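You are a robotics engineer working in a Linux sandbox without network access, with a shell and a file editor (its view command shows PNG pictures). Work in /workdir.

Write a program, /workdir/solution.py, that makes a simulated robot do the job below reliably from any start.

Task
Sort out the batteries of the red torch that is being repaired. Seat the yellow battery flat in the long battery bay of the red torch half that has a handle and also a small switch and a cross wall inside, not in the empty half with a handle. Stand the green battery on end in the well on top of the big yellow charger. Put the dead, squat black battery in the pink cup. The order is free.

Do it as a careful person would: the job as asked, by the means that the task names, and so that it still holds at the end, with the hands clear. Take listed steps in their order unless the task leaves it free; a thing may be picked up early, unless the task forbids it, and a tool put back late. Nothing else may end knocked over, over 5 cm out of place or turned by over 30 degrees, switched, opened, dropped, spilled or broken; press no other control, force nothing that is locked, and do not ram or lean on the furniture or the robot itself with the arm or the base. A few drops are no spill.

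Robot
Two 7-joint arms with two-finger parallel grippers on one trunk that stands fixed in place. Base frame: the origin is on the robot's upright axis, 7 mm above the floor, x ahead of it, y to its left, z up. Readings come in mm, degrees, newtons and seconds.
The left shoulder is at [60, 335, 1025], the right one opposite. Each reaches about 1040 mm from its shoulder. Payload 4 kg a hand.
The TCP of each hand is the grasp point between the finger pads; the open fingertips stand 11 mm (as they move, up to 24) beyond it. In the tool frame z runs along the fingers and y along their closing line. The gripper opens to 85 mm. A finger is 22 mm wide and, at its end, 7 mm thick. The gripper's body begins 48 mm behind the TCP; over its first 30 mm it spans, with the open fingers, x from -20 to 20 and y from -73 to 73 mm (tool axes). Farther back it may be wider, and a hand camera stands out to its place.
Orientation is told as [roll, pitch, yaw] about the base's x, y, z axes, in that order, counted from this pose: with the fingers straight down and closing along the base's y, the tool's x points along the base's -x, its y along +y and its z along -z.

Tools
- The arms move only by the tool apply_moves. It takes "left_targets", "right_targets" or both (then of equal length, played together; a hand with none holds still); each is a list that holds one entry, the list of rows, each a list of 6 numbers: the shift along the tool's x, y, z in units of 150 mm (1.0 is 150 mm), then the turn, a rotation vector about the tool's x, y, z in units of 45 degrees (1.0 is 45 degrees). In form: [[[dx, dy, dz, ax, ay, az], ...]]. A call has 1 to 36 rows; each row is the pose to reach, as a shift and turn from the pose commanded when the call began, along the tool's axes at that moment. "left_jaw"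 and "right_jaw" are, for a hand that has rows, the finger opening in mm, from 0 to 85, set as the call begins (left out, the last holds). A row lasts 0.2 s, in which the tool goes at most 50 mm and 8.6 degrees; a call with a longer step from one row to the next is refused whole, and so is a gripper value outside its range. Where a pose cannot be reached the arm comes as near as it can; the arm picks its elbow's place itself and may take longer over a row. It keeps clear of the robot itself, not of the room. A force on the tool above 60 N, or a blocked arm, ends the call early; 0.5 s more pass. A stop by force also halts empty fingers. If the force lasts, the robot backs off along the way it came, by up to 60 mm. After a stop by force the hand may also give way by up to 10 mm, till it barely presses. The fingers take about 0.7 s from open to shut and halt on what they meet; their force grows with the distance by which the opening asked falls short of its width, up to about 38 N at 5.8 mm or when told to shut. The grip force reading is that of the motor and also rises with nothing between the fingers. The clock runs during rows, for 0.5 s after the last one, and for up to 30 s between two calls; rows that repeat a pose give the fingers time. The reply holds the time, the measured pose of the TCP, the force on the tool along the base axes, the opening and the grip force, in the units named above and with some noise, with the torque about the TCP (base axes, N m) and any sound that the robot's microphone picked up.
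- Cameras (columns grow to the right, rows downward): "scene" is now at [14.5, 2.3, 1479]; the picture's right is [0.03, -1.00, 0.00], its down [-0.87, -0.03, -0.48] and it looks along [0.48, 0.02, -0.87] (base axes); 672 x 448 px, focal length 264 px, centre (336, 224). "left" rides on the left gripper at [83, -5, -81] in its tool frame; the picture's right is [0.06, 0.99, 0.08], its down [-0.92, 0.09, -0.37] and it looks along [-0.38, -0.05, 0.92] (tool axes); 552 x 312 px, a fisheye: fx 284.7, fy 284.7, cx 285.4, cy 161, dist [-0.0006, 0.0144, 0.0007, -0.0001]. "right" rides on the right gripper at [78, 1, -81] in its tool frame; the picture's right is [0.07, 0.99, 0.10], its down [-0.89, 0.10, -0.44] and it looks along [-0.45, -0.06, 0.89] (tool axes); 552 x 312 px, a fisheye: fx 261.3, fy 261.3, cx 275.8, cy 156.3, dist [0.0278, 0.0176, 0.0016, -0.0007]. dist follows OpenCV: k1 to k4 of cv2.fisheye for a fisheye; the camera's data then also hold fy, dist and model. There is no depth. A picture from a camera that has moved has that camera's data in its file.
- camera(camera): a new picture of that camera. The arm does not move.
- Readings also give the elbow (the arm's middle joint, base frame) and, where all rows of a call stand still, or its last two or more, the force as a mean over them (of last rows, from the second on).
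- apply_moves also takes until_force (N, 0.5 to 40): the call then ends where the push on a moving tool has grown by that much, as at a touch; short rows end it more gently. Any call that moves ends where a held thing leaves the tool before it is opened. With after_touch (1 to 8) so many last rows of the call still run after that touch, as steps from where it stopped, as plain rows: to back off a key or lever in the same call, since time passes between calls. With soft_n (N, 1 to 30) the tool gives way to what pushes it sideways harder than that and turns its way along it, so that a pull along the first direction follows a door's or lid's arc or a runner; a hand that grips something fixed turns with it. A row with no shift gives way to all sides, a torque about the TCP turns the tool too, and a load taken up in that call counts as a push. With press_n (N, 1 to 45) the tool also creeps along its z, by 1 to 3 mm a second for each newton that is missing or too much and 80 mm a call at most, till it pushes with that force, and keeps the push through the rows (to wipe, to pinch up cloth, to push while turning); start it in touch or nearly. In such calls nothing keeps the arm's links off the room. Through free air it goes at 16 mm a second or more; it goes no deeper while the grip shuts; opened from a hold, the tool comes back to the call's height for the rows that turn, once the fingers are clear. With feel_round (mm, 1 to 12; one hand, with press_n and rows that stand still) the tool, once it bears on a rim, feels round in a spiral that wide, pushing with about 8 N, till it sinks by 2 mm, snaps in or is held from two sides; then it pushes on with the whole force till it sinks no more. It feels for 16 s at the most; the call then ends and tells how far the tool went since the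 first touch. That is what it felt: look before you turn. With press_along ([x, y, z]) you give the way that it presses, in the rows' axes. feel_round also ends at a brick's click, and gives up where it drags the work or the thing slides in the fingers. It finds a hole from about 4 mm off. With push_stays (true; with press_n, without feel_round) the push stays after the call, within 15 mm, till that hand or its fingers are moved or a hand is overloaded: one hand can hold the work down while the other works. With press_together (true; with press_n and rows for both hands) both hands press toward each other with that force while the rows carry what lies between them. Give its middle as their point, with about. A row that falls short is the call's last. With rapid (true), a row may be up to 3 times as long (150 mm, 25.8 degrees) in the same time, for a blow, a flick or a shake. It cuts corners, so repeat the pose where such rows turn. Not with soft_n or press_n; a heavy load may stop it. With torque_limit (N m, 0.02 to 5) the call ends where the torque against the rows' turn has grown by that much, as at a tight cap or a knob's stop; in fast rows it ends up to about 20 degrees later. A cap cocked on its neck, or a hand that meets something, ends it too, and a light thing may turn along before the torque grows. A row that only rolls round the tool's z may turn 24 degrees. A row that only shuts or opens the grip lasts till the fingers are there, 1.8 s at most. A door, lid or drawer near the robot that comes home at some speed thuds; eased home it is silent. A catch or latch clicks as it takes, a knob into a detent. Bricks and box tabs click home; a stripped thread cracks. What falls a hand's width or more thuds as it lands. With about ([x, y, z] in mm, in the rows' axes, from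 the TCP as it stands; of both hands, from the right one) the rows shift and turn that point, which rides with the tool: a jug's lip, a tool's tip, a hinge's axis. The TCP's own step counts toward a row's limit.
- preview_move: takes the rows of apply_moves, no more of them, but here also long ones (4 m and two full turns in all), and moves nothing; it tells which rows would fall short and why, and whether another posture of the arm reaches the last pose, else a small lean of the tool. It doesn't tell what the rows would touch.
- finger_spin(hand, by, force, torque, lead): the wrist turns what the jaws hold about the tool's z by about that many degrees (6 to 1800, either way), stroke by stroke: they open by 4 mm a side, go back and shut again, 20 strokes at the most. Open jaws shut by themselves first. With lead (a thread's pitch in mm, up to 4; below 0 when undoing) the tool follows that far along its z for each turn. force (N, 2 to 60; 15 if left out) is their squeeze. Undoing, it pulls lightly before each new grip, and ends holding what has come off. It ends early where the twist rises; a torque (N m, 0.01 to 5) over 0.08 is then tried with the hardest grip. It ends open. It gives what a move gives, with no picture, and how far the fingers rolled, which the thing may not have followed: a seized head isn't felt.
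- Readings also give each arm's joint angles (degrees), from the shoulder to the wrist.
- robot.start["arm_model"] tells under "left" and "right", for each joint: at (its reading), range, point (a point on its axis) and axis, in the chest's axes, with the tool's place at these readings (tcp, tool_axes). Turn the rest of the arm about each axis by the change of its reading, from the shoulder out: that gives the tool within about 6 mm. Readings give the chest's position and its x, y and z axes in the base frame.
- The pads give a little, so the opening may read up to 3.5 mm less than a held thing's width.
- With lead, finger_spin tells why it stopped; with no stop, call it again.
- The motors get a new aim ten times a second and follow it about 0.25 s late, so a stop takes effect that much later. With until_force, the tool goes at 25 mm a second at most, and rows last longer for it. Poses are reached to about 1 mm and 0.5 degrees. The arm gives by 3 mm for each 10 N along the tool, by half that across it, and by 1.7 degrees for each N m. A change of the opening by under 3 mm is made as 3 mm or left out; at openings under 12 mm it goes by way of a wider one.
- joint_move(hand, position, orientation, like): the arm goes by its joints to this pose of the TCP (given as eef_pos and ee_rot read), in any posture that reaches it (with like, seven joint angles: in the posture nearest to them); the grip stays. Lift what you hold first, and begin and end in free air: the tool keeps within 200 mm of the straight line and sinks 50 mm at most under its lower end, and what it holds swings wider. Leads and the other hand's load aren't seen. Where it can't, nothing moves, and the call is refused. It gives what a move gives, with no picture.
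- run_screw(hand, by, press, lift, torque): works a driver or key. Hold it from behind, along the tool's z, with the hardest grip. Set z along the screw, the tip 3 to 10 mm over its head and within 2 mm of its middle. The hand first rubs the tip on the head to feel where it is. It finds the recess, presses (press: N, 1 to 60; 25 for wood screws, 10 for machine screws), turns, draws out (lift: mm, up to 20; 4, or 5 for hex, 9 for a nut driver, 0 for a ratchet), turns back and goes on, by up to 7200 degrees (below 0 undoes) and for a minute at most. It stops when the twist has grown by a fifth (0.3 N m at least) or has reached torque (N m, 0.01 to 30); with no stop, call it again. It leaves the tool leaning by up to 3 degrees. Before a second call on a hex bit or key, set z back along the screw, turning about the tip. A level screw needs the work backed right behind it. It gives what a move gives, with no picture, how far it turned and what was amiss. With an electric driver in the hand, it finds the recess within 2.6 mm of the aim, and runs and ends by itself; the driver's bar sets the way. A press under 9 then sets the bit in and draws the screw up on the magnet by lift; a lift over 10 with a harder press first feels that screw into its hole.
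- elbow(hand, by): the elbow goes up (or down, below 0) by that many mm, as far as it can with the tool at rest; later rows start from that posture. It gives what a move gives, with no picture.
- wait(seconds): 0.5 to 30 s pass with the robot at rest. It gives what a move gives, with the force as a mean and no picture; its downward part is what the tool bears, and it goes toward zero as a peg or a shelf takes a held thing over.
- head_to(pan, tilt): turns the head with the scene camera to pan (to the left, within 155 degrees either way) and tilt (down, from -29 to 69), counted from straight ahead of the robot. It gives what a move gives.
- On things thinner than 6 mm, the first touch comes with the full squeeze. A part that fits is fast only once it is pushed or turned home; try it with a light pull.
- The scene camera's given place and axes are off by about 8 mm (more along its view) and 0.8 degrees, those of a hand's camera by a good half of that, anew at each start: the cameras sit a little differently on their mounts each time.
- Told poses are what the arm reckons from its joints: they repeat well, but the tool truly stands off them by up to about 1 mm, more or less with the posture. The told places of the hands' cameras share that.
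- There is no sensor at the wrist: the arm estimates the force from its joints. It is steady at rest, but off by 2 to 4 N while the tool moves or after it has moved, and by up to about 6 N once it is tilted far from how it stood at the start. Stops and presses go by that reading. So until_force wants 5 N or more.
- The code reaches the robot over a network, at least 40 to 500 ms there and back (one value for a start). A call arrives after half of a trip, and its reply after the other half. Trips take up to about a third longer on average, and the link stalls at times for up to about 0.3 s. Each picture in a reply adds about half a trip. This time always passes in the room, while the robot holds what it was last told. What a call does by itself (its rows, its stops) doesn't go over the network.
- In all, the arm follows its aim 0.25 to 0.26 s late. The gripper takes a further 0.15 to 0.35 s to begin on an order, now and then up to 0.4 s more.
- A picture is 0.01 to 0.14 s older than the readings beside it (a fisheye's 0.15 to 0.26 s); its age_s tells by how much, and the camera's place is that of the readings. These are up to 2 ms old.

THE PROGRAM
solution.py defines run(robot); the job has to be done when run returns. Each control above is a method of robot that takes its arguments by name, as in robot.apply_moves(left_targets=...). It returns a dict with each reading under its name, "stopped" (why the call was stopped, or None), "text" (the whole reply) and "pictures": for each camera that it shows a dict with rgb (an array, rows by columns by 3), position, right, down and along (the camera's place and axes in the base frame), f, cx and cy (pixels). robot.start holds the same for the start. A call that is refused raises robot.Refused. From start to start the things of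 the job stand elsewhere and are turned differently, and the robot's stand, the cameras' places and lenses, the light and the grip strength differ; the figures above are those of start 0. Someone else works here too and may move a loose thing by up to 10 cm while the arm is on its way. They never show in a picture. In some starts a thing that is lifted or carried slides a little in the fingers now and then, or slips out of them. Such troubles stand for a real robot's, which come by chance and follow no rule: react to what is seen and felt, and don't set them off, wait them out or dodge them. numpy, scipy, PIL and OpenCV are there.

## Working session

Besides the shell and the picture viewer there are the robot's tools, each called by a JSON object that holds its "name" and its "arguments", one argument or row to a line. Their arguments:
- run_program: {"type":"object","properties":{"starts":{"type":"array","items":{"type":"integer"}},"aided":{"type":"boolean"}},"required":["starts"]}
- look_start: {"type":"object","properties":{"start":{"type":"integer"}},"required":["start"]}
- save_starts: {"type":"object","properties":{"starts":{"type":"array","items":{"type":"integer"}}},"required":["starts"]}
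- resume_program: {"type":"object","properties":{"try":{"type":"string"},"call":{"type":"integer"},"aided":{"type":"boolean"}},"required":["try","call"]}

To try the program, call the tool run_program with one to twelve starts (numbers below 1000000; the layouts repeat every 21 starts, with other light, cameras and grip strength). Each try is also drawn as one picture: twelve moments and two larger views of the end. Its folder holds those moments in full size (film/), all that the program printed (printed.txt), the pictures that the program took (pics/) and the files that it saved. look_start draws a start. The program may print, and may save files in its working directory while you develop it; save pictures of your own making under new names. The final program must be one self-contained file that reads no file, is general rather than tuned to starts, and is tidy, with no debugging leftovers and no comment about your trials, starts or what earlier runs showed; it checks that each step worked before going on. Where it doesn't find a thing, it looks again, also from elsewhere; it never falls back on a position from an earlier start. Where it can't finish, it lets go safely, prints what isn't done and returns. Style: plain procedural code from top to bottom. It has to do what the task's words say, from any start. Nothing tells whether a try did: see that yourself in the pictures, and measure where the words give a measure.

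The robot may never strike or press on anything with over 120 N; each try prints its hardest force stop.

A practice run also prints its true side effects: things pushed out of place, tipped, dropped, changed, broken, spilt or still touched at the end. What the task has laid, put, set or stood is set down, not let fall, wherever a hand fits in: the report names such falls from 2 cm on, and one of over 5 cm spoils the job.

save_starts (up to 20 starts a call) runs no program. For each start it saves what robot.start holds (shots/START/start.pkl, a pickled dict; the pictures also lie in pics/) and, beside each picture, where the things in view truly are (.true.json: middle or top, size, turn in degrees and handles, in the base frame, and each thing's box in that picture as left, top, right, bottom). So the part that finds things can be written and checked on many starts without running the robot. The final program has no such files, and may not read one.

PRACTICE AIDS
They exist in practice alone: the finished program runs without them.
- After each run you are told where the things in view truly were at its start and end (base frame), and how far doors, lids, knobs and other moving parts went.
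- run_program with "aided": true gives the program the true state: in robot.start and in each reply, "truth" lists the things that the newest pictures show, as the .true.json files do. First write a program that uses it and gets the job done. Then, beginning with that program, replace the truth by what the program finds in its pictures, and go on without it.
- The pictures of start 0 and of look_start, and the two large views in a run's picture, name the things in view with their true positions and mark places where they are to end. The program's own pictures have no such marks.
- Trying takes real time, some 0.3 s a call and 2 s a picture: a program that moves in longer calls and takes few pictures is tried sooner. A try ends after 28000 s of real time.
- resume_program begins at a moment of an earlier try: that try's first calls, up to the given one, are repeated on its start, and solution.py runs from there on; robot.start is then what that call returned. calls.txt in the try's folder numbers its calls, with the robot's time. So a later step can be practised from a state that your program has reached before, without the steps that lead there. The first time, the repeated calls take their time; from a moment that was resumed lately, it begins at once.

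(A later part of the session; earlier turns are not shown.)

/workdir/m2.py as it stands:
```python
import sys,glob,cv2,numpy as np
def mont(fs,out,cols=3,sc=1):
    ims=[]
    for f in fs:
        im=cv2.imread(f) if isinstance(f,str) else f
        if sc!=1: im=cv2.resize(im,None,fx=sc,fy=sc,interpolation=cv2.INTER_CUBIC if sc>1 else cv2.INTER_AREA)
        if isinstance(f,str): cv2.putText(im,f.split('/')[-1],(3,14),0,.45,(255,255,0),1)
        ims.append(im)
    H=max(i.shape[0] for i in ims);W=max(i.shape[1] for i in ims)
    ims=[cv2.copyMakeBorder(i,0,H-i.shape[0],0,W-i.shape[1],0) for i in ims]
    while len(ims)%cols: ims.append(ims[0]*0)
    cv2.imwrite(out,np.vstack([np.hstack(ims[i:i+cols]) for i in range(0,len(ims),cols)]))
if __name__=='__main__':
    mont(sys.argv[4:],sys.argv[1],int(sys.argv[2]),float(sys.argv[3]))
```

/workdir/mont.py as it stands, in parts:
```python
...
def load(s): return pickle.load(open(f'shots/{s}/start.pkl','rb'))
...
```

View /workdir/v/a.png

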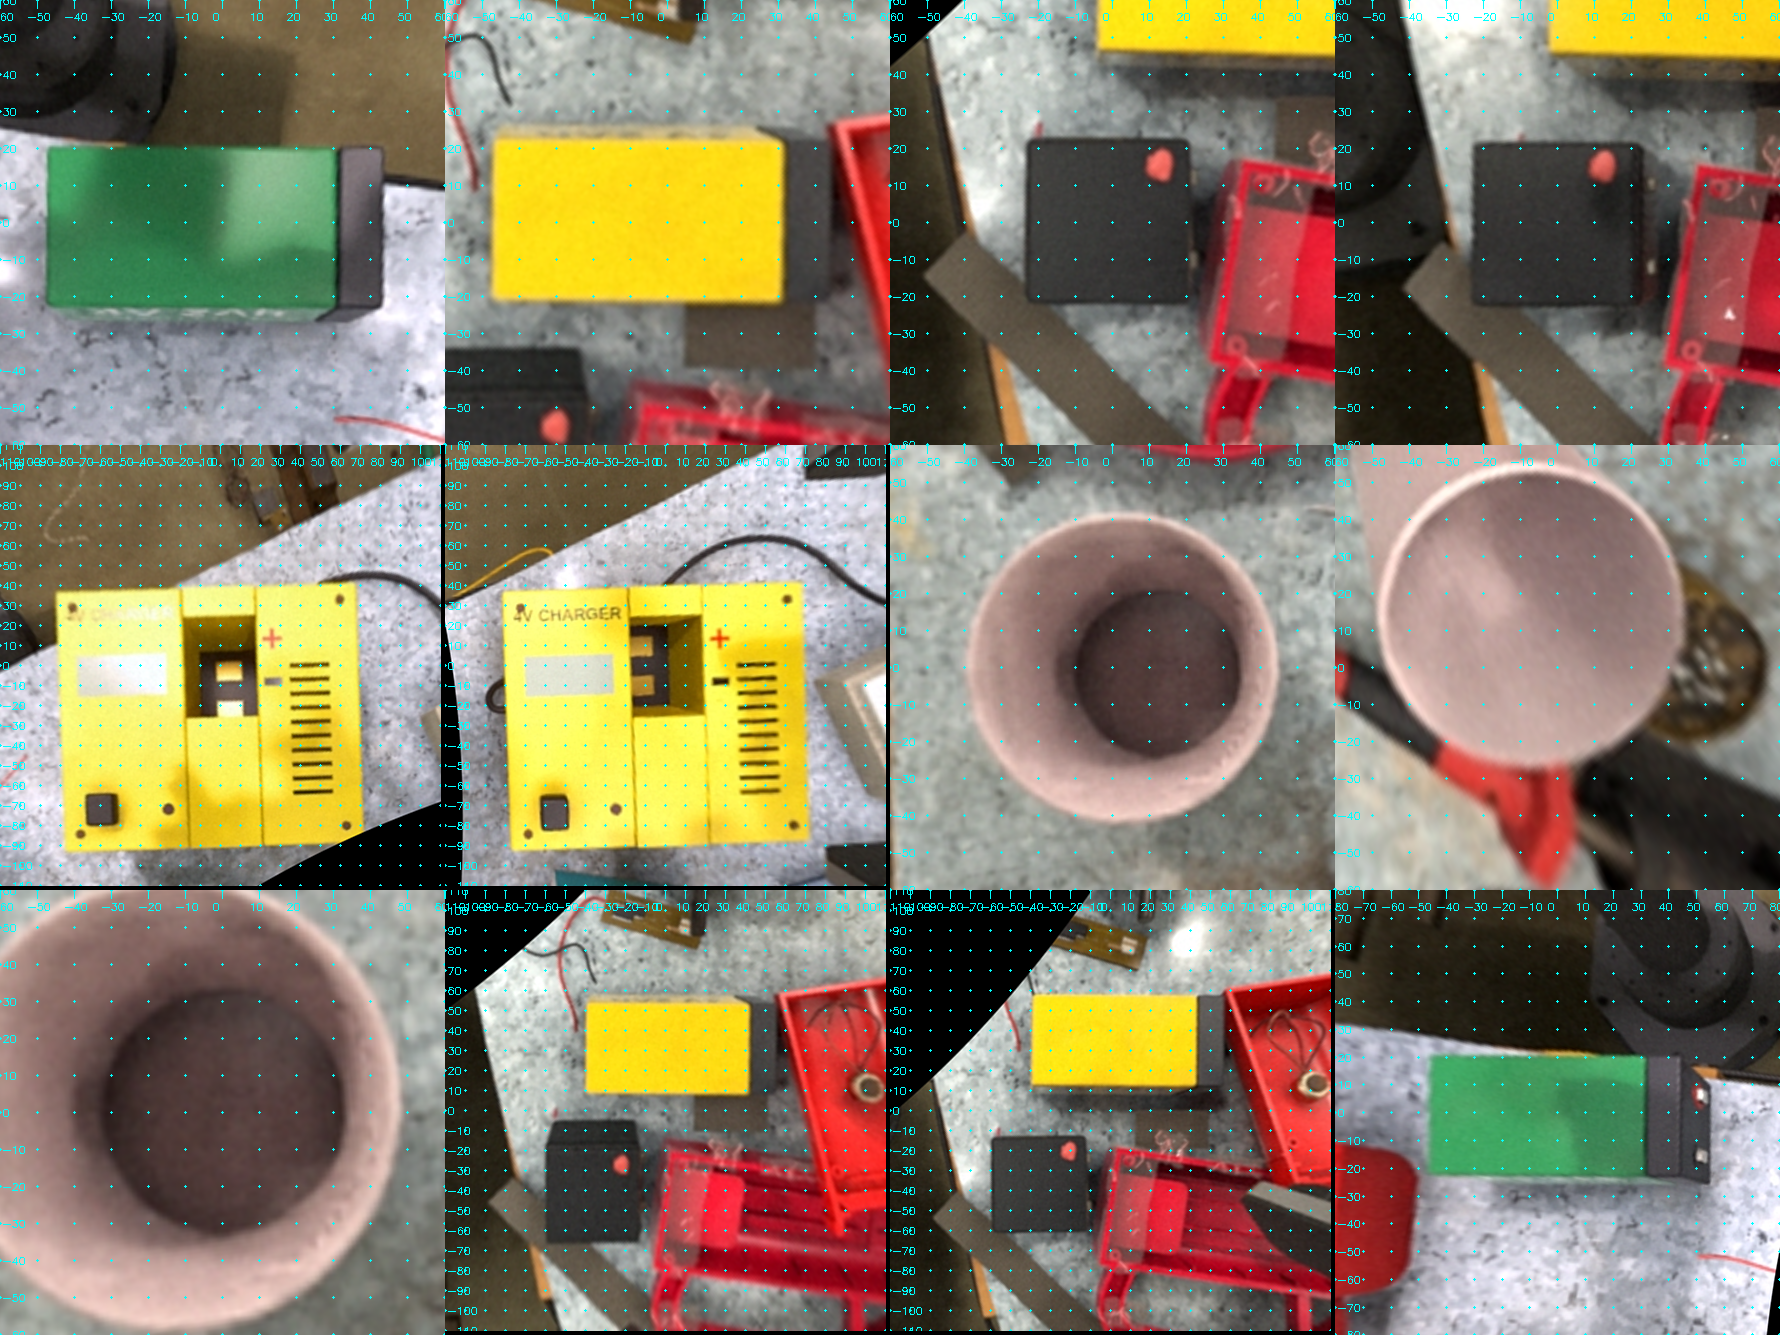

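```bash
cd /workdir; cat > base1.py <<'E'
import numpy as np, cv2, pickle, time
from scipy.spatial.transform import Rotation as Rot
np.set_printoptions(suppress=True,precision=1)
DOWN=np.diag([-1.,1,-1,1])
S={'log':[],'T':{}}
SH={'left':np.array([60,335,1025.]),'right':np.array([60,-335,1025.])}
def sh(x=0,y=0,z=0):
    T=np.eye(4);T[:3,3]=x,y,z;return T
def tr(a,d):
    T=np.eye(4);T[:3,:3]=Rot.from_euler(a,d,degrees=True).as_matrix();return T
inv=np.linalg.inv
def wrap(a):return (a+180)%360-180
def pose(h):
    r=S['r'];return sh(*r[h+'_eef_pos'])@tr('xyz',r[h+'_ee_rot'])@DOWN
def yaw_of(T):return np.degrees(np.arctan2(-T[0,1],T[1,1]))
def unw(h,T):
    w=T[:3,3]-310*T[:3,2]-SH[h];c=np.degrees(np.arctan2(w[1],w[0]))+180
    return c+wrap(yaw_of(T)-c)
def path(h,A,B,step=35):
    ya=yaw_of(A);d=wrap(yaw_of(B)-ya)
    if abs(d)>15:d=unw(h,B)-unw(h,A)
    Ra=(tr('z',-ya)@A)[:3,:3];Rb=(tr('z',-ya-d)@B)[:3,:3]
    w=Rot.from_matrix(Ra.T@Rb).as_rotvec(degrees=True)
    n=max(1,int(np.ceil(max(np.linalg.norm(B[:3,3]-A[:3,3])/step,np.hypot(d,np.linalg.norm(w))/7))))
    o=[]
    for k in range(1,n+1):
        s=k/n;T=tr('z',ya+d*s);T[:3,:3]=T[:3,:3]@Ra@Rot.from_rotvec(w*s,degrees=True).as_matrix();T[:3,3]=A[:3,3]*(1-s)+B[:3,3]*s;o.append(T)
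    return o
def move(h,B,jaw=None,step=35,hold=1,**kw):
    P=path(h,pose(h),B,step)+[B]*hold
    for i in range(0,len(P),20):
        A=inv(pose(h));rows=[]
        for T in P[i:i+20]:
            D=A@T;rows.append([*map(float,D[:3,3]/150),*map(float,Rot.from_matrix(D[:3,:3]).as_rotvec(degrees=True)/45)])
        a={h+'_targets':[rows]}
        if jaw is not None:a[h+'_jaw']=jaw
        r=S['r']=S['robot'].apply_moves(**a,**kw)
        if r['stopped']:break
    E=pose(h)
    print(h,B[:3,3],'err',E[:3,3]-B[:3,3],Rot.from_matrix(E[:3,:3]@B[:3,:3].T).as_rotvec(degrees=True),'j',np.round(r[h+'_joint angles']),'F',r[h+'_force'],'w',r[h+'_grip_width'],r[h+'_grip_force'],r['stopped'],r['t'],[ (k,v) for k,v in r.items() if k not in S['robot'].start and 'allow' not in k])
    return r
def snap(c,*names):
    r=S['robot'].camera(camera=c);S['log'].append((c,r,S['r']))
    for t in r['truth']:
        S['T'][t['name']]=t
        if any(n in t['name'] for n in names):print('    ',len(S['log'])-1,{k:v for k,v in t.items() if k in('name','centre','top','yaw','tilt','foot_top_z','now')})
def obj(n):
    t=S['T'][n];return sh(*t.get('centre',t.get('top')))@tr('z',t['yaw'])
def begin(robot):
    S['robot']=robot;S['r']=robot.start
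    for t in robot.start['truth']:S['T'][t['name']]=t
E
cat base1.py > solution.py; cat >> solution.py <<'E'
def run(robot):
    begin(robot)
    robot.head_to(pan=5,tilt=50)
    move('left',sh(380,520,1200)@tr('z',180)@DOWN);move('right',sh(380,-520,1200)@tr('z',180)@DOWN)
    snap('scene');snap('left');snap('right')
    z0=753.4
    h='right'
    B=obj('black battery');G=B@tr('z',-90)@sh(0,0,17-10+22)@DOWN
    move(h,sh(z=100)@G,60);snap(h);move(h,sh(z=30)@G);snap(h);move(h,G,until_force=8)
    move(h,G,0,hold=5);snap(h,'black b');move(h,sh(z=130)@G,step=20);snap(h,'black b')
    C=sh(*obj('heap s cup')[:2,3],z0+90+22)@tr('z',160)@DOWN
    move(h,sh(z=60)@C);snap(h,'black b');move(h,sh(z=30)@C);snap(h,'black b');move(h,sh(z=-25)@C,until_force=6);snap(h,'black b','cup')
    move(h,sh(z=-60)@C,step=2,until_force=5);snap(h,'black b','cup');snap('scene')
    move(h,sh(z=3)@pose(h));move(h,pose(h),49,hold=4);snap(h,'black b','cup')
    move(h,sh(z=80)@C);move(h,sh(-70,0,80)@C);snap(h,'black b','cup')
    move(h,sh(380,-520,1200)@tr('z',180)@DOWN)
    h='left'
    B=obj('green battery');g=sh(-28,0,3)@tr('y',-45)@tr('z',180)@DOWN@sh(0,0,-10);G=B@g
    move(h,sh(z=150)@G,60);snap(h);move(h,sh(z=50)@G);snap(h);move(h,G,until_force=8);snap('scene')
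    move(h,G,0,hold=5);snap(h,'green b');move(h,sh(z=200)@G,step=20);snap(h,'green b')
    W=obj('charger well')@tr('z',2+180)@sh(z=47.5)@tr('y',90)@g
    move(h,sh(z=110)@W);snap(h,'green b');move(h,sh(z=55)@W);snap(h,'green b');move(h,sh(z=55)@W)
    move(h,sh(z=-5)@W,step=3,until_force=6);snap(h,'green b');snap('scene')
    move(h,pose(h),60,hold=4);snap(h,'green b');move(h,pose(h)@sh(z=-50));snap(h,'green b');move(h,sh(z=100)@pose(h))
    B=obj('yellow battery');g=sh(0,0,15-5)@tr('y',-20)@tr('z',180)@DOWN@sh(0,0,-22);G=B@g
    move(h,sh(z=180)@G,60);snap(h);move(h,sh(z=40)@G);snap(h);move(h,sh(z=15)@G);move(h,G,until_force=8);snap('scene')
    move(h,G,0,hold=5);snap(h,'yellow b');move(h,sh(z=150)@G,step=20);snap(h,'yellow b')
    W=obj('torch battery bay')@sh(z=15)@g
    move(h,sh(z=150)@W);snap(h,'yellow b');move(h,sh(z=35)@W);snap(h,'yellow b');move(h,sh(z=30)@W);move(h,sh(z=30)@W)
    move(h,sh(z=-5)@W,step=2,until_force=6);snap(h,'yellow b','spring','bay');snap('scene')
    move(h,pose(h),52,hold=4);snap(h,'yellow b','spring','bay');move(h,sh(z=80)@pose(h));snap(h,'yellow b','spring','bay')
    pickle.dump(S['log'],open('log.pkl','wb'))
E
```

```text
(no output)
```

{"name": "run_program", "arguments": {
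  "starts": [0],
  "aided": true
}}

```text
start 0: the program ran to its end; ended at 126 s after 83 calls; force stops 0; side effects: heap s cup was pushed out of place; battery old is still touched; heap s cup is still touched; picture: runs/004_start0/film.png
truly, at the start (base frame, mm): yellow battery middle [603.0, -169.0, 768.0], turned -9.0 degrees; torch battery bay top [563.0, 192.0, 758.0], turned -87.0 degrees; green battery middle [510.0, 346.0, 768.0], turned 98.0 degrees; charger well top [560.0, 652.0, 785.0], turned 67.0 degrees; tool stand middle [1182.0, 226.0, 779.0], turned -176.0 degrees; black battery middle [550.0, -230.0, 770.0], turned -98.0 degrees; heap s cup top [632.0, -421.0, 757.0], turned -99.0 degrees; motor shaft middle [620.0, -99.0, 790.0], turned to 0.0 degrees (shut 0.0, open 360.0); fan motor middle [632.0, -31.0, 804.0], turned -100.0 degrees; black wire middle [544.0, -114.0, 755.0]; motor lead middle [550.0, -35.0, 760.0]; motor cable middle [526.0, -29.0, 754.0]; motor lead middle [551.0, -47.0, 758.0]; red wire middle [554.0, -117.0, 754.0]; torch switch middle [535.0, 98.0, 769.0], slid to 0.0 (shut 0.0, open 8.0); torch case middle [586.0, 173.0, 766.0], turned -87.0 degrees
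truly, at the end (base frame, mm): yellow battery middle [566.0, 193.0, 773.0], turned -87.0 degrees; torch battery bay top [567.0, 191.0, 758.0], turned -87.0 degrees; green battery middle [561.0, 652.0, 832.0], turned -178.0 degrees; tool stand middle [1182.0, 226.0, 779.0], turned -176.0 degrees; black battery middle [381.0, -521.0, 1171.0], turned -90.0 degrees; heap s cup top [381.0, -521.0, 1120.0], turned -80.0 degrees; plastic cup middle [381.0, -521.0, 1161.0], turned -80.0 degrees; torch case middle [590.0, 172.0, 766.0], turned -87.0 degrees; loose torch wire middle [583.0, 120.0, 760.0]; torch switch middle [540.0, 98.0, 769.0], slid to 0.0 (shut 0.0, open 8.0); screw middle [576.0, 45.0, 755.0], turned 31.0 degrees; screw middle [739.0, 233.0, 760.0], turned -17.0 degrees; cable offcut middle [691.0, 48.0, 756.0]; screw middle [763.0, 226.0, 760.0], turned -87.0 degrees; screw middle [775.0, 182.0, 760.0], turned 53.0 degrees; wooden block middle [678.0, 20.0, 760.0], turned -90.0 degrees
truly, parts that move: motor shaft turns from 0 (shut) to 360 (open) degrees: 0 at the start, 0 to 0 on the way, 0 at the end; torch switch slides from 0 (shut) to 8 (open) mm: 0 at the start, 0 to 0 on the way, 0 at the end; charger switch slides from 0 (shut) to 12 (open) mm: -0 at the start, -0 to -0 on the way, -0 at the end; tool drawer slides from 0 (shut) to 260 (open) mm: -0 at the start, -0 to -0 on the way, -0 at the end; minus contact spring slides from 0 (shut) to 3 (open) mm: -0 at the start, -0 to 1.1 on the way, 1 at the end; plus contact spring slides from 0 (shut) to 3 (open) mm: -0 at the start, -0 to 1.1 on the way, 1 at the end; meter power key slides from 0 (shut) to 2 (open) mm: -0 at the start, -0 to -0 on the way, -0 at the end; carton flap turns from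 0 (shut) to 150 (open) degrees: -0 at the start, -0 to -0 on the way, -0 at the end
]
     30 {'name': 'yellow battery', 'centre': [563.0, 193.0, 926.0], 'yaw': -87.0, 'tilt': 1, 'foot_top_z': [910.0, 941.0]}
left [562.6 199.5 838.7] err [ 0.2 -1.2 -0.4] [-0.2  0.1  0.1] j [-28.  55. -57.  92.  32.  49.  54.] F [-2.9, -0.5, -0.6] w 44.1 37.4 None 113.4 []
     31 {'name': 'yellow battery', 'centre': [563.0, 191.0, 810.0], 'yaw': -87.0, 'tilt': 0, 'foot_top_z': [794.0, 825.0]}
left [562.6 199.5 833.7] err [0.8 0.2 0.4] [-0.2  0.1  0.2] j [-28.  55. -57.  92.  33.  48.  54.] F [-2.9, -1.4, -0.1] w 44.1 37.5 None 114.9 []
left [562.6 199.5 833.7] err [-0.4 -0.1 -0.2] [ 0.3  0.1 -0.3] j [-28.  55. -57.  92.  33.  49.  55.] F [-2.1, -0.6, -2.7] w 44.1 37.4 None 116.0 []
left [562.6 199.5 798.7] err [ 0.4 -0.1  5.1] [ 0.   0.  -0.1] j [-28.  58. -55.  94.  36.  45.  53.] F [-2.0, -0.9, -1.1] w 44.1 37.5 stopped in row 19 (left hand): the force on the tool changed by as much as was asked; the commanded pose now lies on the row's line, as far along as the tool got 120.5 [('stopped in row 19 (left hand)', "the force on the tool changed by as much as was asked; the commanded pose now lies on the row's line, as far along as the tool got")]
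     32 {'name': 'yellow battery', 'centre': [563.0, 192.0, 775.0], 'yaw': -87.0, 'tilt': 0, 'foot_top_z': [759.0, 790.0]}
     32 {'name': 'torch battery bay', 'top': [565.0, 191.0, 758.0], 'yaw': -87.0}
     32 {'name': 'minus contact spring', 'centre': [555.0, 142.0, 769.0], 'now': 1.1}
     32 {'name': 'plus contact spring', 'centre': [579.0, 144.0, 769.0], 'now': 1.1}
left [563.  199.4 803.8] err [ 0.2  0.  -1.1] [ 0.  -0.1  0. ] j [-28.  58. -55.  94.  36.  45.  53.] F [-1.2, -1.1, 1.3] w 52.4 0.3 None 123.5 [('left_mean force', [-1.54, -1.18, 1.04]), ('right_mean force', [0.62, -0.81, 0.67])]
     34 {'name': 'yellow battery', 'centre': [567.0, 193.0, 773.0], 'yaw': -87.0, 'tilt': 1, 'foot_top_z': [758.0, 789.0]}
     34 {'name': 'torch battery bay', 'top': [568.0, 191.0, 758.0], 'yaw': -87.0}
     34 {'name': 'minus contact spring', 'centre': [558.0, 143.0, 769.0], 'now': 1.0}
     34 {'name': 'plus contact spring', 'centre': [582.0, 144.0, 769.0], 'now': 1.0}
left [563.2 199.4 882.7] err [-0.4  0.6  0.9] [ 0.   0.  -0.1] j [-30.  52. -60.  90.  30.  55.  55.] F [-0.8, -0.7, 1.3] w 52.4 0.0 None 125.4 []
     35 {'name': 'yellow battery', 'centre': [566.0, 193.0, 773.0], 'yaw': -87.0, 'tilt': 1, 'foot_top_z': [758.0, 789.0]}
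     35 {'name': 'torch battery bay', 'top': [567.0, 191.0, 758.0], 'yaw': -87.0}
```

```bash
cd /workdir; sed -e "s/the force on the tool changed by as much as was asked; the commanded pose now lies on the row's line, as far along as the tool got/TOUCH/g" -e 's/\.0\b//g' runs/004_start0/printed.txt | cut -c1-260 | sed -n 5,62p; python3 - <<'E'
import pickle
from m2 import mont
L=pickle.load(open('runs/004_start0/log.pkl','rb'))
print([(i,l[0]) for i,l in enumerate(L)])
mont([L[i][1]['pictures'][L[i][0]]['rgb'][:312,:,::-1][:,(60 if L[i][0]=='scene' else 0):][:,:552].copy() for i in[0,3,4,7,8,9,10,11,14,15,19,20,21,22,25,26,30,31]],'v/a.png',3)
E
```

```text
right [ 550. -230.  799.] err [-0.2 -0.7 -0.2] [0.  0.1 0.2] j [ 16.  42.   7.  94.  -7.  44. -13.] F [0, -0.1, 0.9] w 60.4 0.1 None 23.9 []
right [ 550. -230.  799.] err [ 0.4  0.7 -0.1] [0.  0.  0.2] j [ 16.  42.   7.  94.  -7.  44. -13.] F [0.5, -0.3, 0.5] w 46.7 37.5 None 25.8 [('left_mean force', [-0.18, 1.04, -0.29]), ('right_mean force', [0.34, -0.49, 0.76])]
     5 {'name': 'black battery', 'centre': [551, -229, 770], 'yaw': -98, 'tilt': 0, 'foot_top_z': [753, 787]}
right [ 550. -230.  929.] err [-0.4 -0.1  0.4] [-0.  -0.1 -0.2] j [ 17.  32.   9.  86.  -5.  63. -15.] F [0.2, 0.6, 0.4] w 46.7 37.4 None 28.5 []
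     6 {'name': 'black battery', 'centre': [550, -230, 900], 'yaw': -98, 'tilt': 0, 'foot_top_z': [883, 918]}
right [ 632.  -421.   925.4] err [ 0.1 -0.4 -0.2] [-0.1  0.1  0.1] j [-3. 42. 12. 67. -8. 72. -5.] F [-0.3, 0.4, -1.4] w 46.7 37.2 None 31.1 []
     7 {'name': 'black battery', 'centre': [632, -421, 896], 'yaw': -110, 'tilt': 0, 'foot_top_z': [879, 913]}
right [ 632.  -421.   895.4] err [ 0.3  0.9 -0.6] [ 0.  -0.2  0.1] j [-3. 44. 12. 70. -9. 67. -5.] F [-1, -0.6, 0.1] w 46.7 37.1 None 32.6 []
     8 {'name': 'black battery', 'centre': [632, -420, 866], 'yaw': -110, 'tilt': 0, 'foot_top_z': [849, 883]}
right [ 632.  -421.   840.4] err [0.  0.1 0.3] [-0.1  0.3  0.1] j [-3. 48. 11. 73. -9. 60. -4.] F [-0.3, -0.7, -0.1] w 46.7 37.3 None 36.1 []
     9 {'name': 'black battery', 'centre': [632, -421, 812], 'yaw': -110, 'tilt': 0, 'foot_top_z': [795, 829]}
     9 {'name': 'plastic cup', 'centre': [632, -421, 798], 'yaw': -99, 'tilt': 0, 'foot_top_z': [753, 843]}
right [ 632.  -421.   805.4] err [ 0.3 -0.4 31.4] [-0.   0.2  0.1] j [-4. 48. 11. 74. -9. 60. -4.] F [-0.5, -1.2, 1.7] w 46.7 37.1 stopped in row 6 (right hand): TOUCH 38.3 [('stopped in row 6 (right hand)', "TOUCH")]
     10 {'name': 'black battery', 'centre': [633, -421, 808], 'yaw': -110, 'tilt': 0, 'foot_top_z': [791, 825]}
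     10 {'name': 'plastic cup', 'centre': [633, -422, 798], 'yaw': -99, 'tilt': 0, 'foot_top_z': [753, 843]}
right [ 632.3 -421.4  839.8] err [-0.9 -0.2 -0.8] [0. 0. 0.] j [-3. 48. 11. 74. -9. 60. -4.] F [0.2, -1, -0.8] w 46.7 37.4 None 40.2 []
right [ 631.4 -421.6  839. ] err [0.1 0.  0.4] [ 0.  -0.  -0.5] j [-3. 48. 11. 74. -9. 60. -5.] F [0.2, -0.9, -0.6] w 46.7 0 None 42 [('left_mean force', [-1.62, 0.93, 1.19]), ('right_mean force', [0.25, -0.95, -0.62])]
     12 {'name': 'black battery', 'centre': [632, -422, 811], 'yaw': -110, 'tilt': 0, 'foot_top_z': [794, 828]}
     12 {'name': 'heap s cup', 'top': [632, -422, 760], 'yaw': -100}
     12 {'name': 'plastic cup', 'centre': [632, -422, 801], 'yaw': -100, 'tilt': 0, 'foot_top_z': [756, 846]}
right [ 632.  -421.   945.4] err [-0.4  0.5  0.1] [ 0.1 -0.1  0.1] j [-3. 41. 12. 66. -8. 74. -6.] F [1.1, 0.1, -0.8] w 46.7 0.1 None 44.1 []
right [ 562.  -421.   945.4] err [-0.4  0.5 -0.6] [ 0.  -0.2  0.1] j [-3. 32. 12. 83. -7. 66. -4.] F [0.2, -0.3, 0.2] w 46.7 0.1 None 45.4 []
     13 {'name': 'black battery', 'centre': [562, -421, 916], 'yaw': -110, 'tilt': 0, 'foot_top_z': [899, 933]}
     13 {'name': 'heap s cup', 'top': [563, -421, 865], 'yaw': -99}
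     13 {'name': 'plastic cup', 'centre': [562, -421, 906], 'yaw': -99, 'tilt': 0, 'foot_top_z': [861, 952]}
right [ 380. -520. 1200.] err [ 0.6 -0.4  0.5] [-0.2  0.2 -0.3] j [-20.   9.  14.  68.  -2. 103.  33.] F [0.7, -1.2, 0.1] w 46.7 0.1 None 48.7 []
left [514.9 311.3 928.1] err [-0.1  0.  -0.3] [-0.  -0.   0.1] j [  33.   43.   12.   84.   30.   81. -132.] F [0.3, 2.3, 0.5] w 60.4 0.2 None 53.2 []
left [514.9 311.3 828.1] err [-0.4  0.1 -0.4] [-0. -0.  0.] j [  32.   52.   12.   87.   30.   70. -139.] F [-0.4, 0.8, 1.9] w 60.4 0 None 55.1 []
left [514.9 311.3 778.1] err [0.5 0.2 0.6] [-0.  -0.   0.1] j [  33.   58.   12.   87.   30.   66. -141.] F [-0.5, 0.7, 0.9] w 60.4 0.1 None 58.4 []
left [514.9 311.3 778.1] err [ 0.5  0.1 -0.2] [-0.  -0.   0.1] j [  33.   58.   12.   87.   30.   66. -142.] F [0.2, 0.3, 1.9] w 44.1 37.5 None 61.2 [('left_mean force', [0.37, 0.3, 1.35]), ('right_mean force', [0.25, -0.99, -0.02])]
     17 {'name': 'green battery', 'centre': [510, 346, 768], 'yaw': 98, 'tilt': 0, 'foot_top_z': [753, 783]}
left [514.9 311.3 978.1] err [-0.4 -0.4  0.2] [-0.2 -0.   0.1] j [  33.   39.   13.   81.   30.   86. -128.] F [-0.9, 0.3, -1.9] w 44.1 37.8 None 64.7 []
     18 {'name': 'green battery', 'centre': [510, 346, 969], 'yaw': 98, 'tilt': 0, 'foot_top_z': [953, 984]}
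left [556.4 642.6 977.6] err [-0.4  0.5 -0.7] [-0.2  0.1  0.1] j [-37.  31. -32. 102.  77.  54.  71.] F [0, -0.9, -2.1] w 44.1 37.7 None 73.4 []
     19 {'name': 'green battery', 'centre': [559, 652, 942], 'yaw': -158, 'tilt': 90, 'foot_top_z': [894, 989]}
left [556.4 642.6 922.6] err [-0.4 -0.6 -1.2] [-0.3  0.1  0.1] j [-35.  37. -30. 106.  86.  52.  60.] F [-2.7, 1.8, -1.6] w 44.1 38.1 None 75.1 []
     20 {'name': 'green battery', 'centre': [559, 651, 886], 'yaw': -155, 'tilt': 90, 'foot_top_z': [839, 934]}
left [556.4 642.6 922.6] err [0.  0.5 0.4] [0.3 0.1 0.1] j [-35.  37. -30. 106.  86.  52.  60.] F [-1.4, 1.5, -2] w 44.1 36.9 None 76.6 []
left [556.4 642.6 862.6] err [0.7 0.4 4.8] [ 0.1 -0.2 -0. ] j [-32.  42. -26. 108.  95.  51.  49.] F [0.8, 0.8, 0.8] w 44.1 37.9 stopped in row 2 (left hand): TOUCH 82.6 [('stopped in row 2 (left hand)', "TOUCH")]
     21 {'name': 'green battery', 'centre': [560, 652, 832], 'yaw': 113, 'tilt': 90, 'foot_top_z': [785, 880]}
left [557.1 643.  867.4] err [0.1 0.  0.1] [0.  0.1 0.1] j [-32.  42. -26. 108.  94.  51.  49.] F [0.6, 0.9, -0.2] w 60.4 0.1 None 85.4 [('left_mean force', [0.61, 0.95, 0.02]), ('right_mean force', [1.55, 0.01, -0.2])]
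     23 {'name': 'green battery', 'centre': [561, 652, 832], 'yaw': 145, 'tilt': 90, 'foot_top_z': [785, 880]}
left [544.5 609.9 902.7] err [-0.6  0.2  0.6] [-0.  -0.1 -0.1] j [-30.  37. -28. 111.  88.  53.  51.] F [0.4, 1.7, -1.4] w 60.4 0.1 None 87.1 []
     24 {'name': 'green battery', 'centre': [561, 652, 832], 'yaw': -178, 'tilt': 90, 'foot_top_z': [785, 880]}
left [ 543.9  610.1 1003.3] err [-0.1  0.4 -0.8] [-0.1  0.   0. ] j [-35.  27. -34. 104.  74.  57.  71.] F [1.6, 0.4, 0.9] w 60.4 0.1 None 89 []
left [ 595.6 -167.8  978.7] err [1.7 1.6 0.3] [-0.5 -0.   0.2] j [ 42.  53. -19.  41.  30.  74. -48.] F [-0.2, -1.3, 0.9] w 60.4 0 None 96.2 []
left [ 595.6 -167.8  838.7] err [-0.9 -0.1 -0.2] [ 0.2  0.2 -0.2] j [ 41.  59. -18.  54.  34.  56. -55.] F [-0.3, -0.9, 1.5] w 60.4 0 None 99.2 []
left [ 595.6 -167.8  813.7] err [-0.2 -0.2  0.1] [-0.  -0.   0.3] j [ 42.  61. -16.  55.  34.  54. -57.] F [-1.1, -0.3, -0.3] w 60.4 0.1 None 100.7 []
left [ 595.6 -167.8  798.7] err [0.4 0.4 0.7] [ 0.1  0.1 -0.2] j [ 42.  62. -16.  56.  34.  52. -57.] F [-0.5, -1, 1.8] w 60.4 0.1 None 102.3 []
left [ 595.6 -167.8  798.7] err [-0.6 -0.7 -1.3] [ 0.  -0.3 -0.2] j [ 42.  62. -16.  56.  35.  51. -58.] F [-1.3, -1.6, 0.5] w 44.1 38 None 104.6 [('left_mean force', [-1.26, -1.23, 0.67]), ('right_mean force', [2.12, -0.53, 0.18])]
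     28 {'name': 'yellow battery', 'centre': [603, -169, 768], 'yaw': -9, 'tilt': 0, 'foot_top_z': [753, 783]}
left [ 595.6 -167.8  948.7] err [0.2 0.5 0.1] [-0.1  0.   0.2] j [ 41.  54. -20.  44.  31.  70. -50.] F [-0.5, -1.3, -1.4] w 44.1 37.7 None 107.5 []
     29 {'name': 'yellow battery', 'centre': [604, -168, 920], 'yaw': -9, 'tilt': 0, 'foot_top_z': [905, 936]}
left [562.6 199.5 953.7] err [-0.6  0.8  1. ] [0.2 0.  0.1] j [-31.  47. -65.  84.  26.  64.  56.] F [-0.3, -1.6, -2] w 44.1 37.5 None 111.3 []
     30 {'name': 'yellow battery', 'centre': [563, 193, 926], 'yaw': -87, 'tilt': 1, 'foot_top_z': [910, 941]}
left [562.6 199.5 838.7] err [ 0.2 -1.2 -0.4] [-0.2  0.1  0.1] j [-28.  55. -57.  92.  32.  49.  54.] F [-2.9, -0.5, -0.6] w 44.1 37.4 None 113.4 []
     31 {'name': 'yellow battery', 'centre': [563, 191, 810], 'yaw': -87, 'tilt': 0, 'foot_top_z': [794, 825]}
left [562.6 199.5 833.7] err [0.8 0.2 0.4] [-0.2  0.1  0.2] j [-28.  55. -57.  92.  33.  48.  54.] F [-2.9, -1.4, -0.1] w 44.1 37.5 None 114.9 []
[(0, 'scene'), (1, 'left'), (2, 'right'), (3, 'right'), (4, 'right'), (5, 'right'), (6, 'right'), (7, 'right'), (8, 'right'), (9, 'right'), (10, 'right'), (11, 'scene'), (12, 'right'), (13, 'right'), (14, 'left'), (15, 'left'), (16, 'scene'), (17, 'left'), (18, 'left'), (19, 'left'), (20, 'left'), (21, 'left'), (22, 'scene'), (23, 'left'), (24, 'left'), (25, 'left'), (26, 'left'), (27, 'scene'), (28, 'left'), (29, 'left'), (30, 'left'), (31, 'left'), (32, 'left'), (33, 'scene'), (34, 'left'), (35, 'left')]
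```

View /workdir/v/a.png

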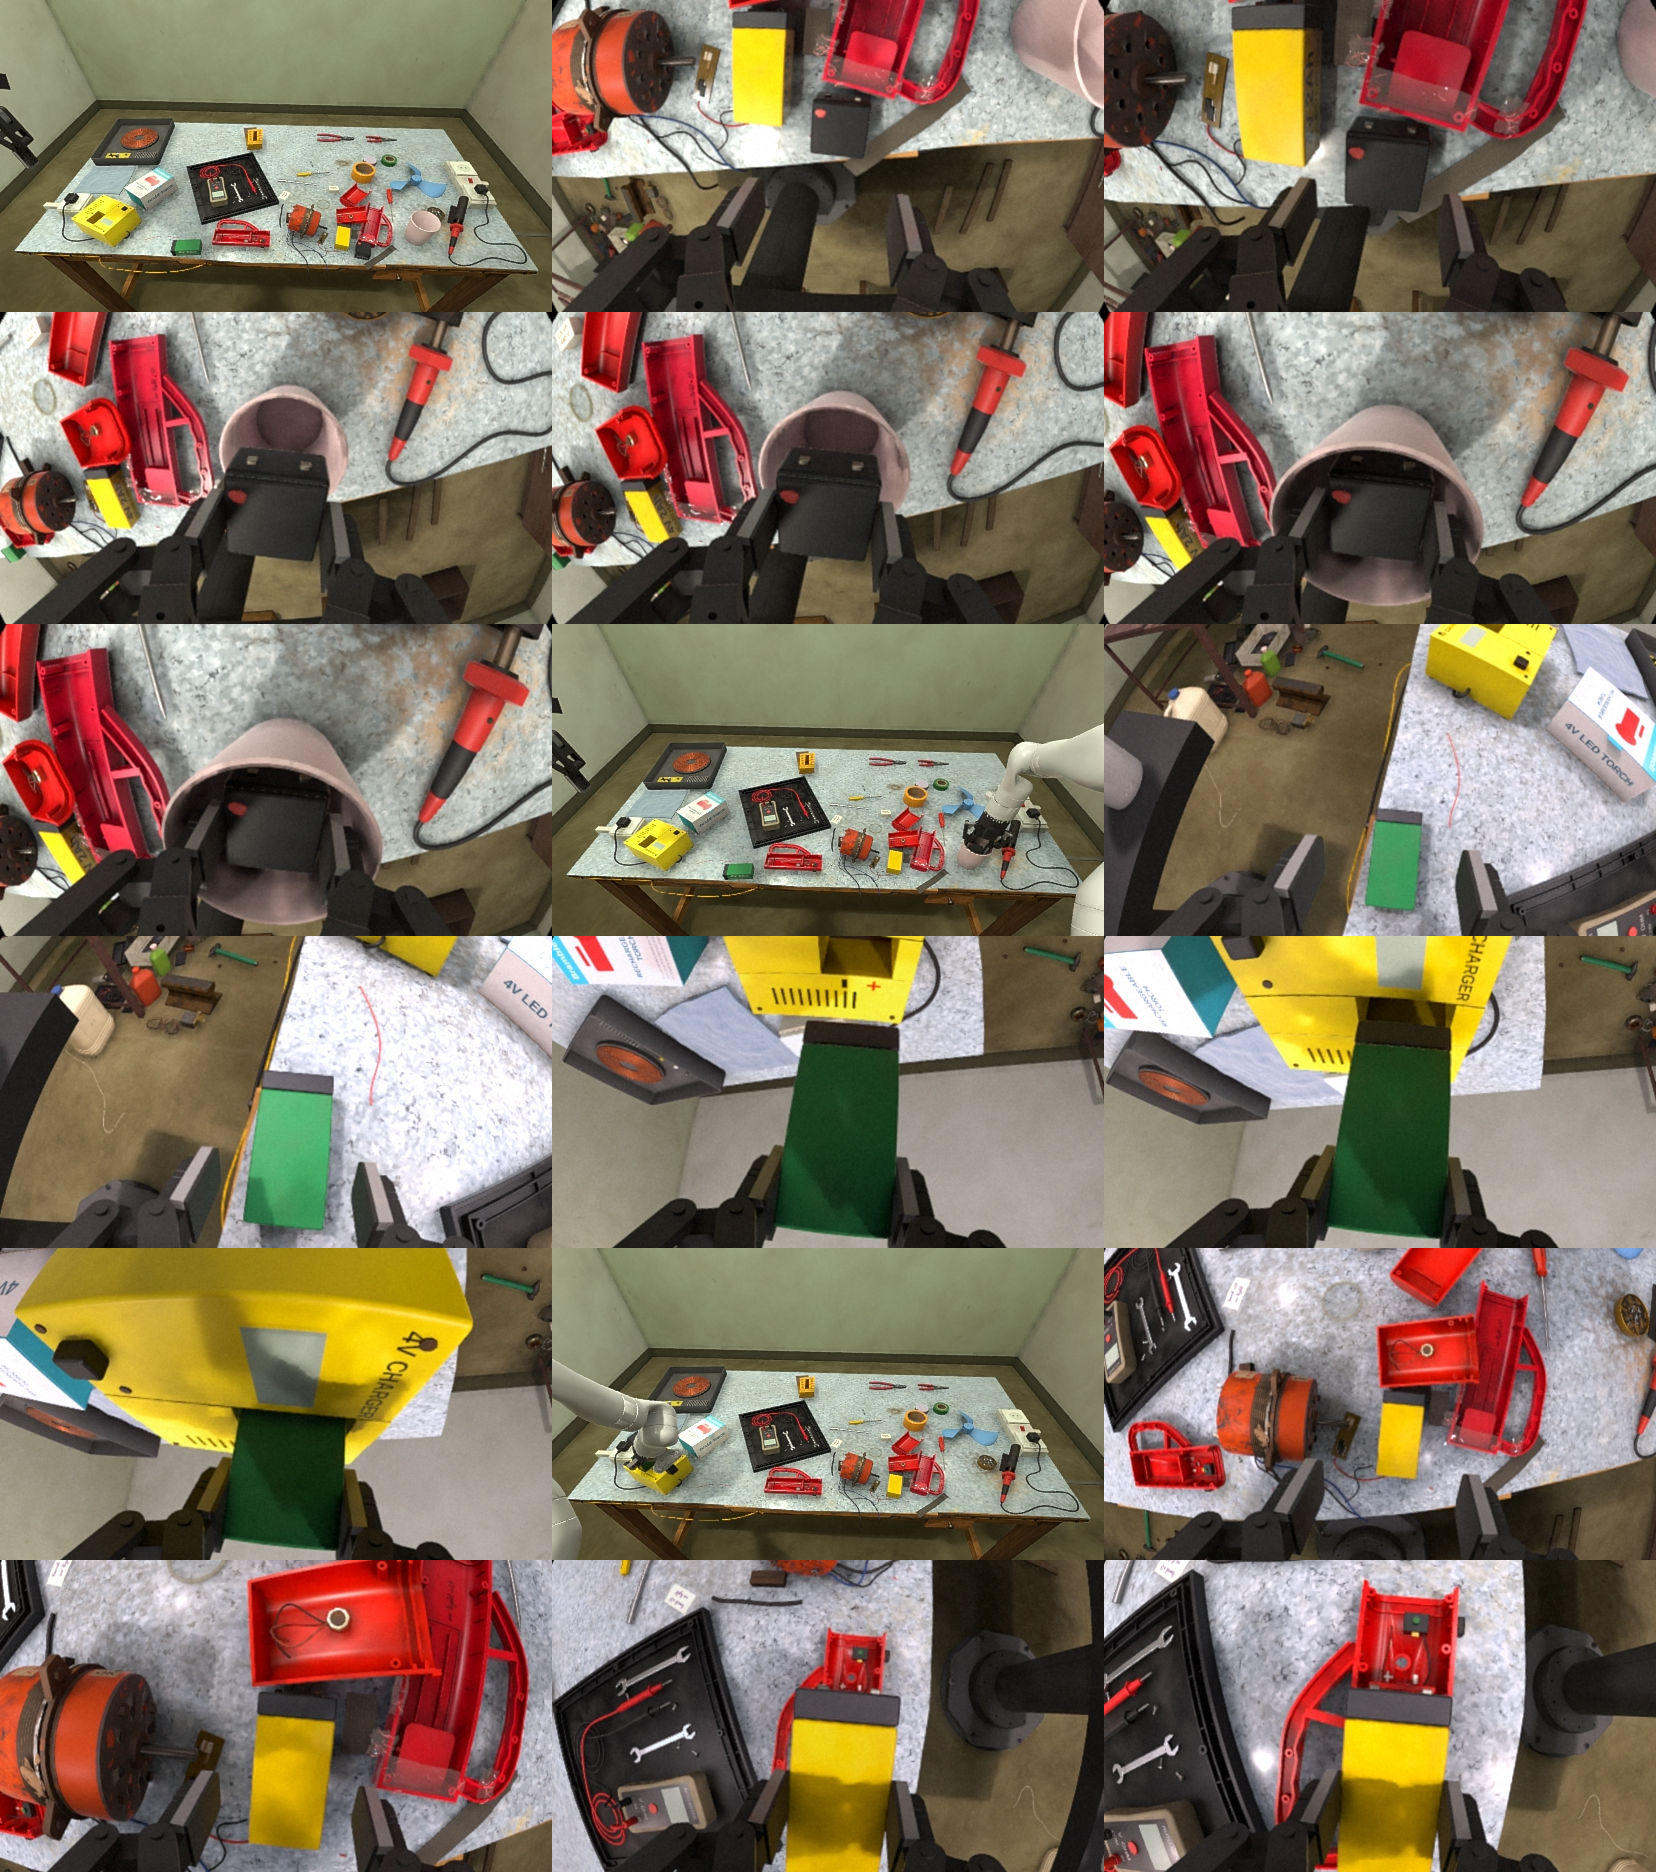

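```bash
cd /workdir; sed -i "s/,r\['stopped'\],r\['t'\],.*$/,(r['stopped'] or '')[:60],r['t'])/" base1.py; cat base1.py > solution.py; cat >> solution.py <<'E'
def run(robot):
    begin(robot)
    simple=robot.start['pictures']['scene']['f']==264.5
    robot.head_to(pan=5,tilt=50)
    move('left',sh(380,520,1200)@tr('z',180)@DOWN);move('right',sh(380,-520,1200)@tr('z',180)@DOWN)
    snap('scene')
    z0=S['T']['black battery']['foot_top_z'][0]
    h='right'
    B=obj('black battery')@tr('z',90)
    C=sh(*obj('heap s cup')[:2,3],z0+90+22)@tr('z',160)@DOWN
    if simple:
        G=B@tr('z',180)@sh(0,0,17-10+22)@DOWN
        move(h,sh(z=100)@G,60);move(h,sh(z=30)@G);move(h,G,until_force=8)
        move(h,G,0,hold=5);move(h,sh(z=130)@G,step=20)
        move(h,sh(z=60)@C);move(h,sh(z=30)@C);move(h,sh(z=-19)@C,until_force=6);snap(h,'black b','cup')
        move(h,pose(h),52,hold=4);snap(h,'black b','cup')
    else:
        g=sh(5,0,3)@tr('y',25)@tr('z',180)@DOWN@sh(0,0,-12);G=B@g
        move(h,sh(z=100)@G,60);snap(h);move(h,sh(z=40)@G);snap(h);move(h,G,until_force=8);snap('scene')
        move(h,G,0,hold=5);snap(h,'black b');move(h,sh(z=50)@G,step=20);snap(h,'black b')
        W=B@sh(-8,0,8)@tr('z',-60)@tr('y',-90)@g
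        move(h,sh(z=40)@W);snap(h,'black b');move(h,sh(z=-4)@W,step=3,until_force=6);snap(h,'black b');snap('scene')
        move(h,pose(h),58,hold=4);move(h,sh(z=100)@W);snap(h,'black b')
        c=S['T']['black battery']['centre'];y=yaw_of(W)
        G=sh(*c)@tr('z',y+90)@sh(0,0,25-13+23)@DOWN
        move(h,sh(z=120)@G,48);snap(h,'black b');move(h,sh(z=30)@G);snap(h);move(h,G,until_force=8)
        move(h,G,0,hold=5);move(h,sh(z=130)@G,step=20);snap(h,'black b')
        move(h,sh(z=80)@C);snap(h);move(h,sh(z=50)@C);snap(h);move(h,sh(z=-25)@C,until_force=6)
        move(h,sh(z=-60)@C,step=2,until_force=5);snap(h,'black b','cup')
        move(h,sh(z=-33)@C,step=2);snap(h,'black b','cup')
        move(h,pose(h),S['r'][h+'_grip_width']+4,hold=4);snap(h,'black b','cup')
    move(h,sh(z=40)@C,step=10);move(h,sh(-70,25,80)@C);snap(h,'black b','cup')
    move(h,sh(500,-100,1050)@tr('z',180)@DOWN,44)
    move('left',sh(500,130,1130)@tr('z',90)@tr('y',80)@DOWN);snap('left')
    move(h,sh(500,-100,1050)@tr('z',270)@DOWN,44);snap('left')
    pickle.dump(S['log'],open('log.pkl','wb'))
E
```

```text
(no output)
```

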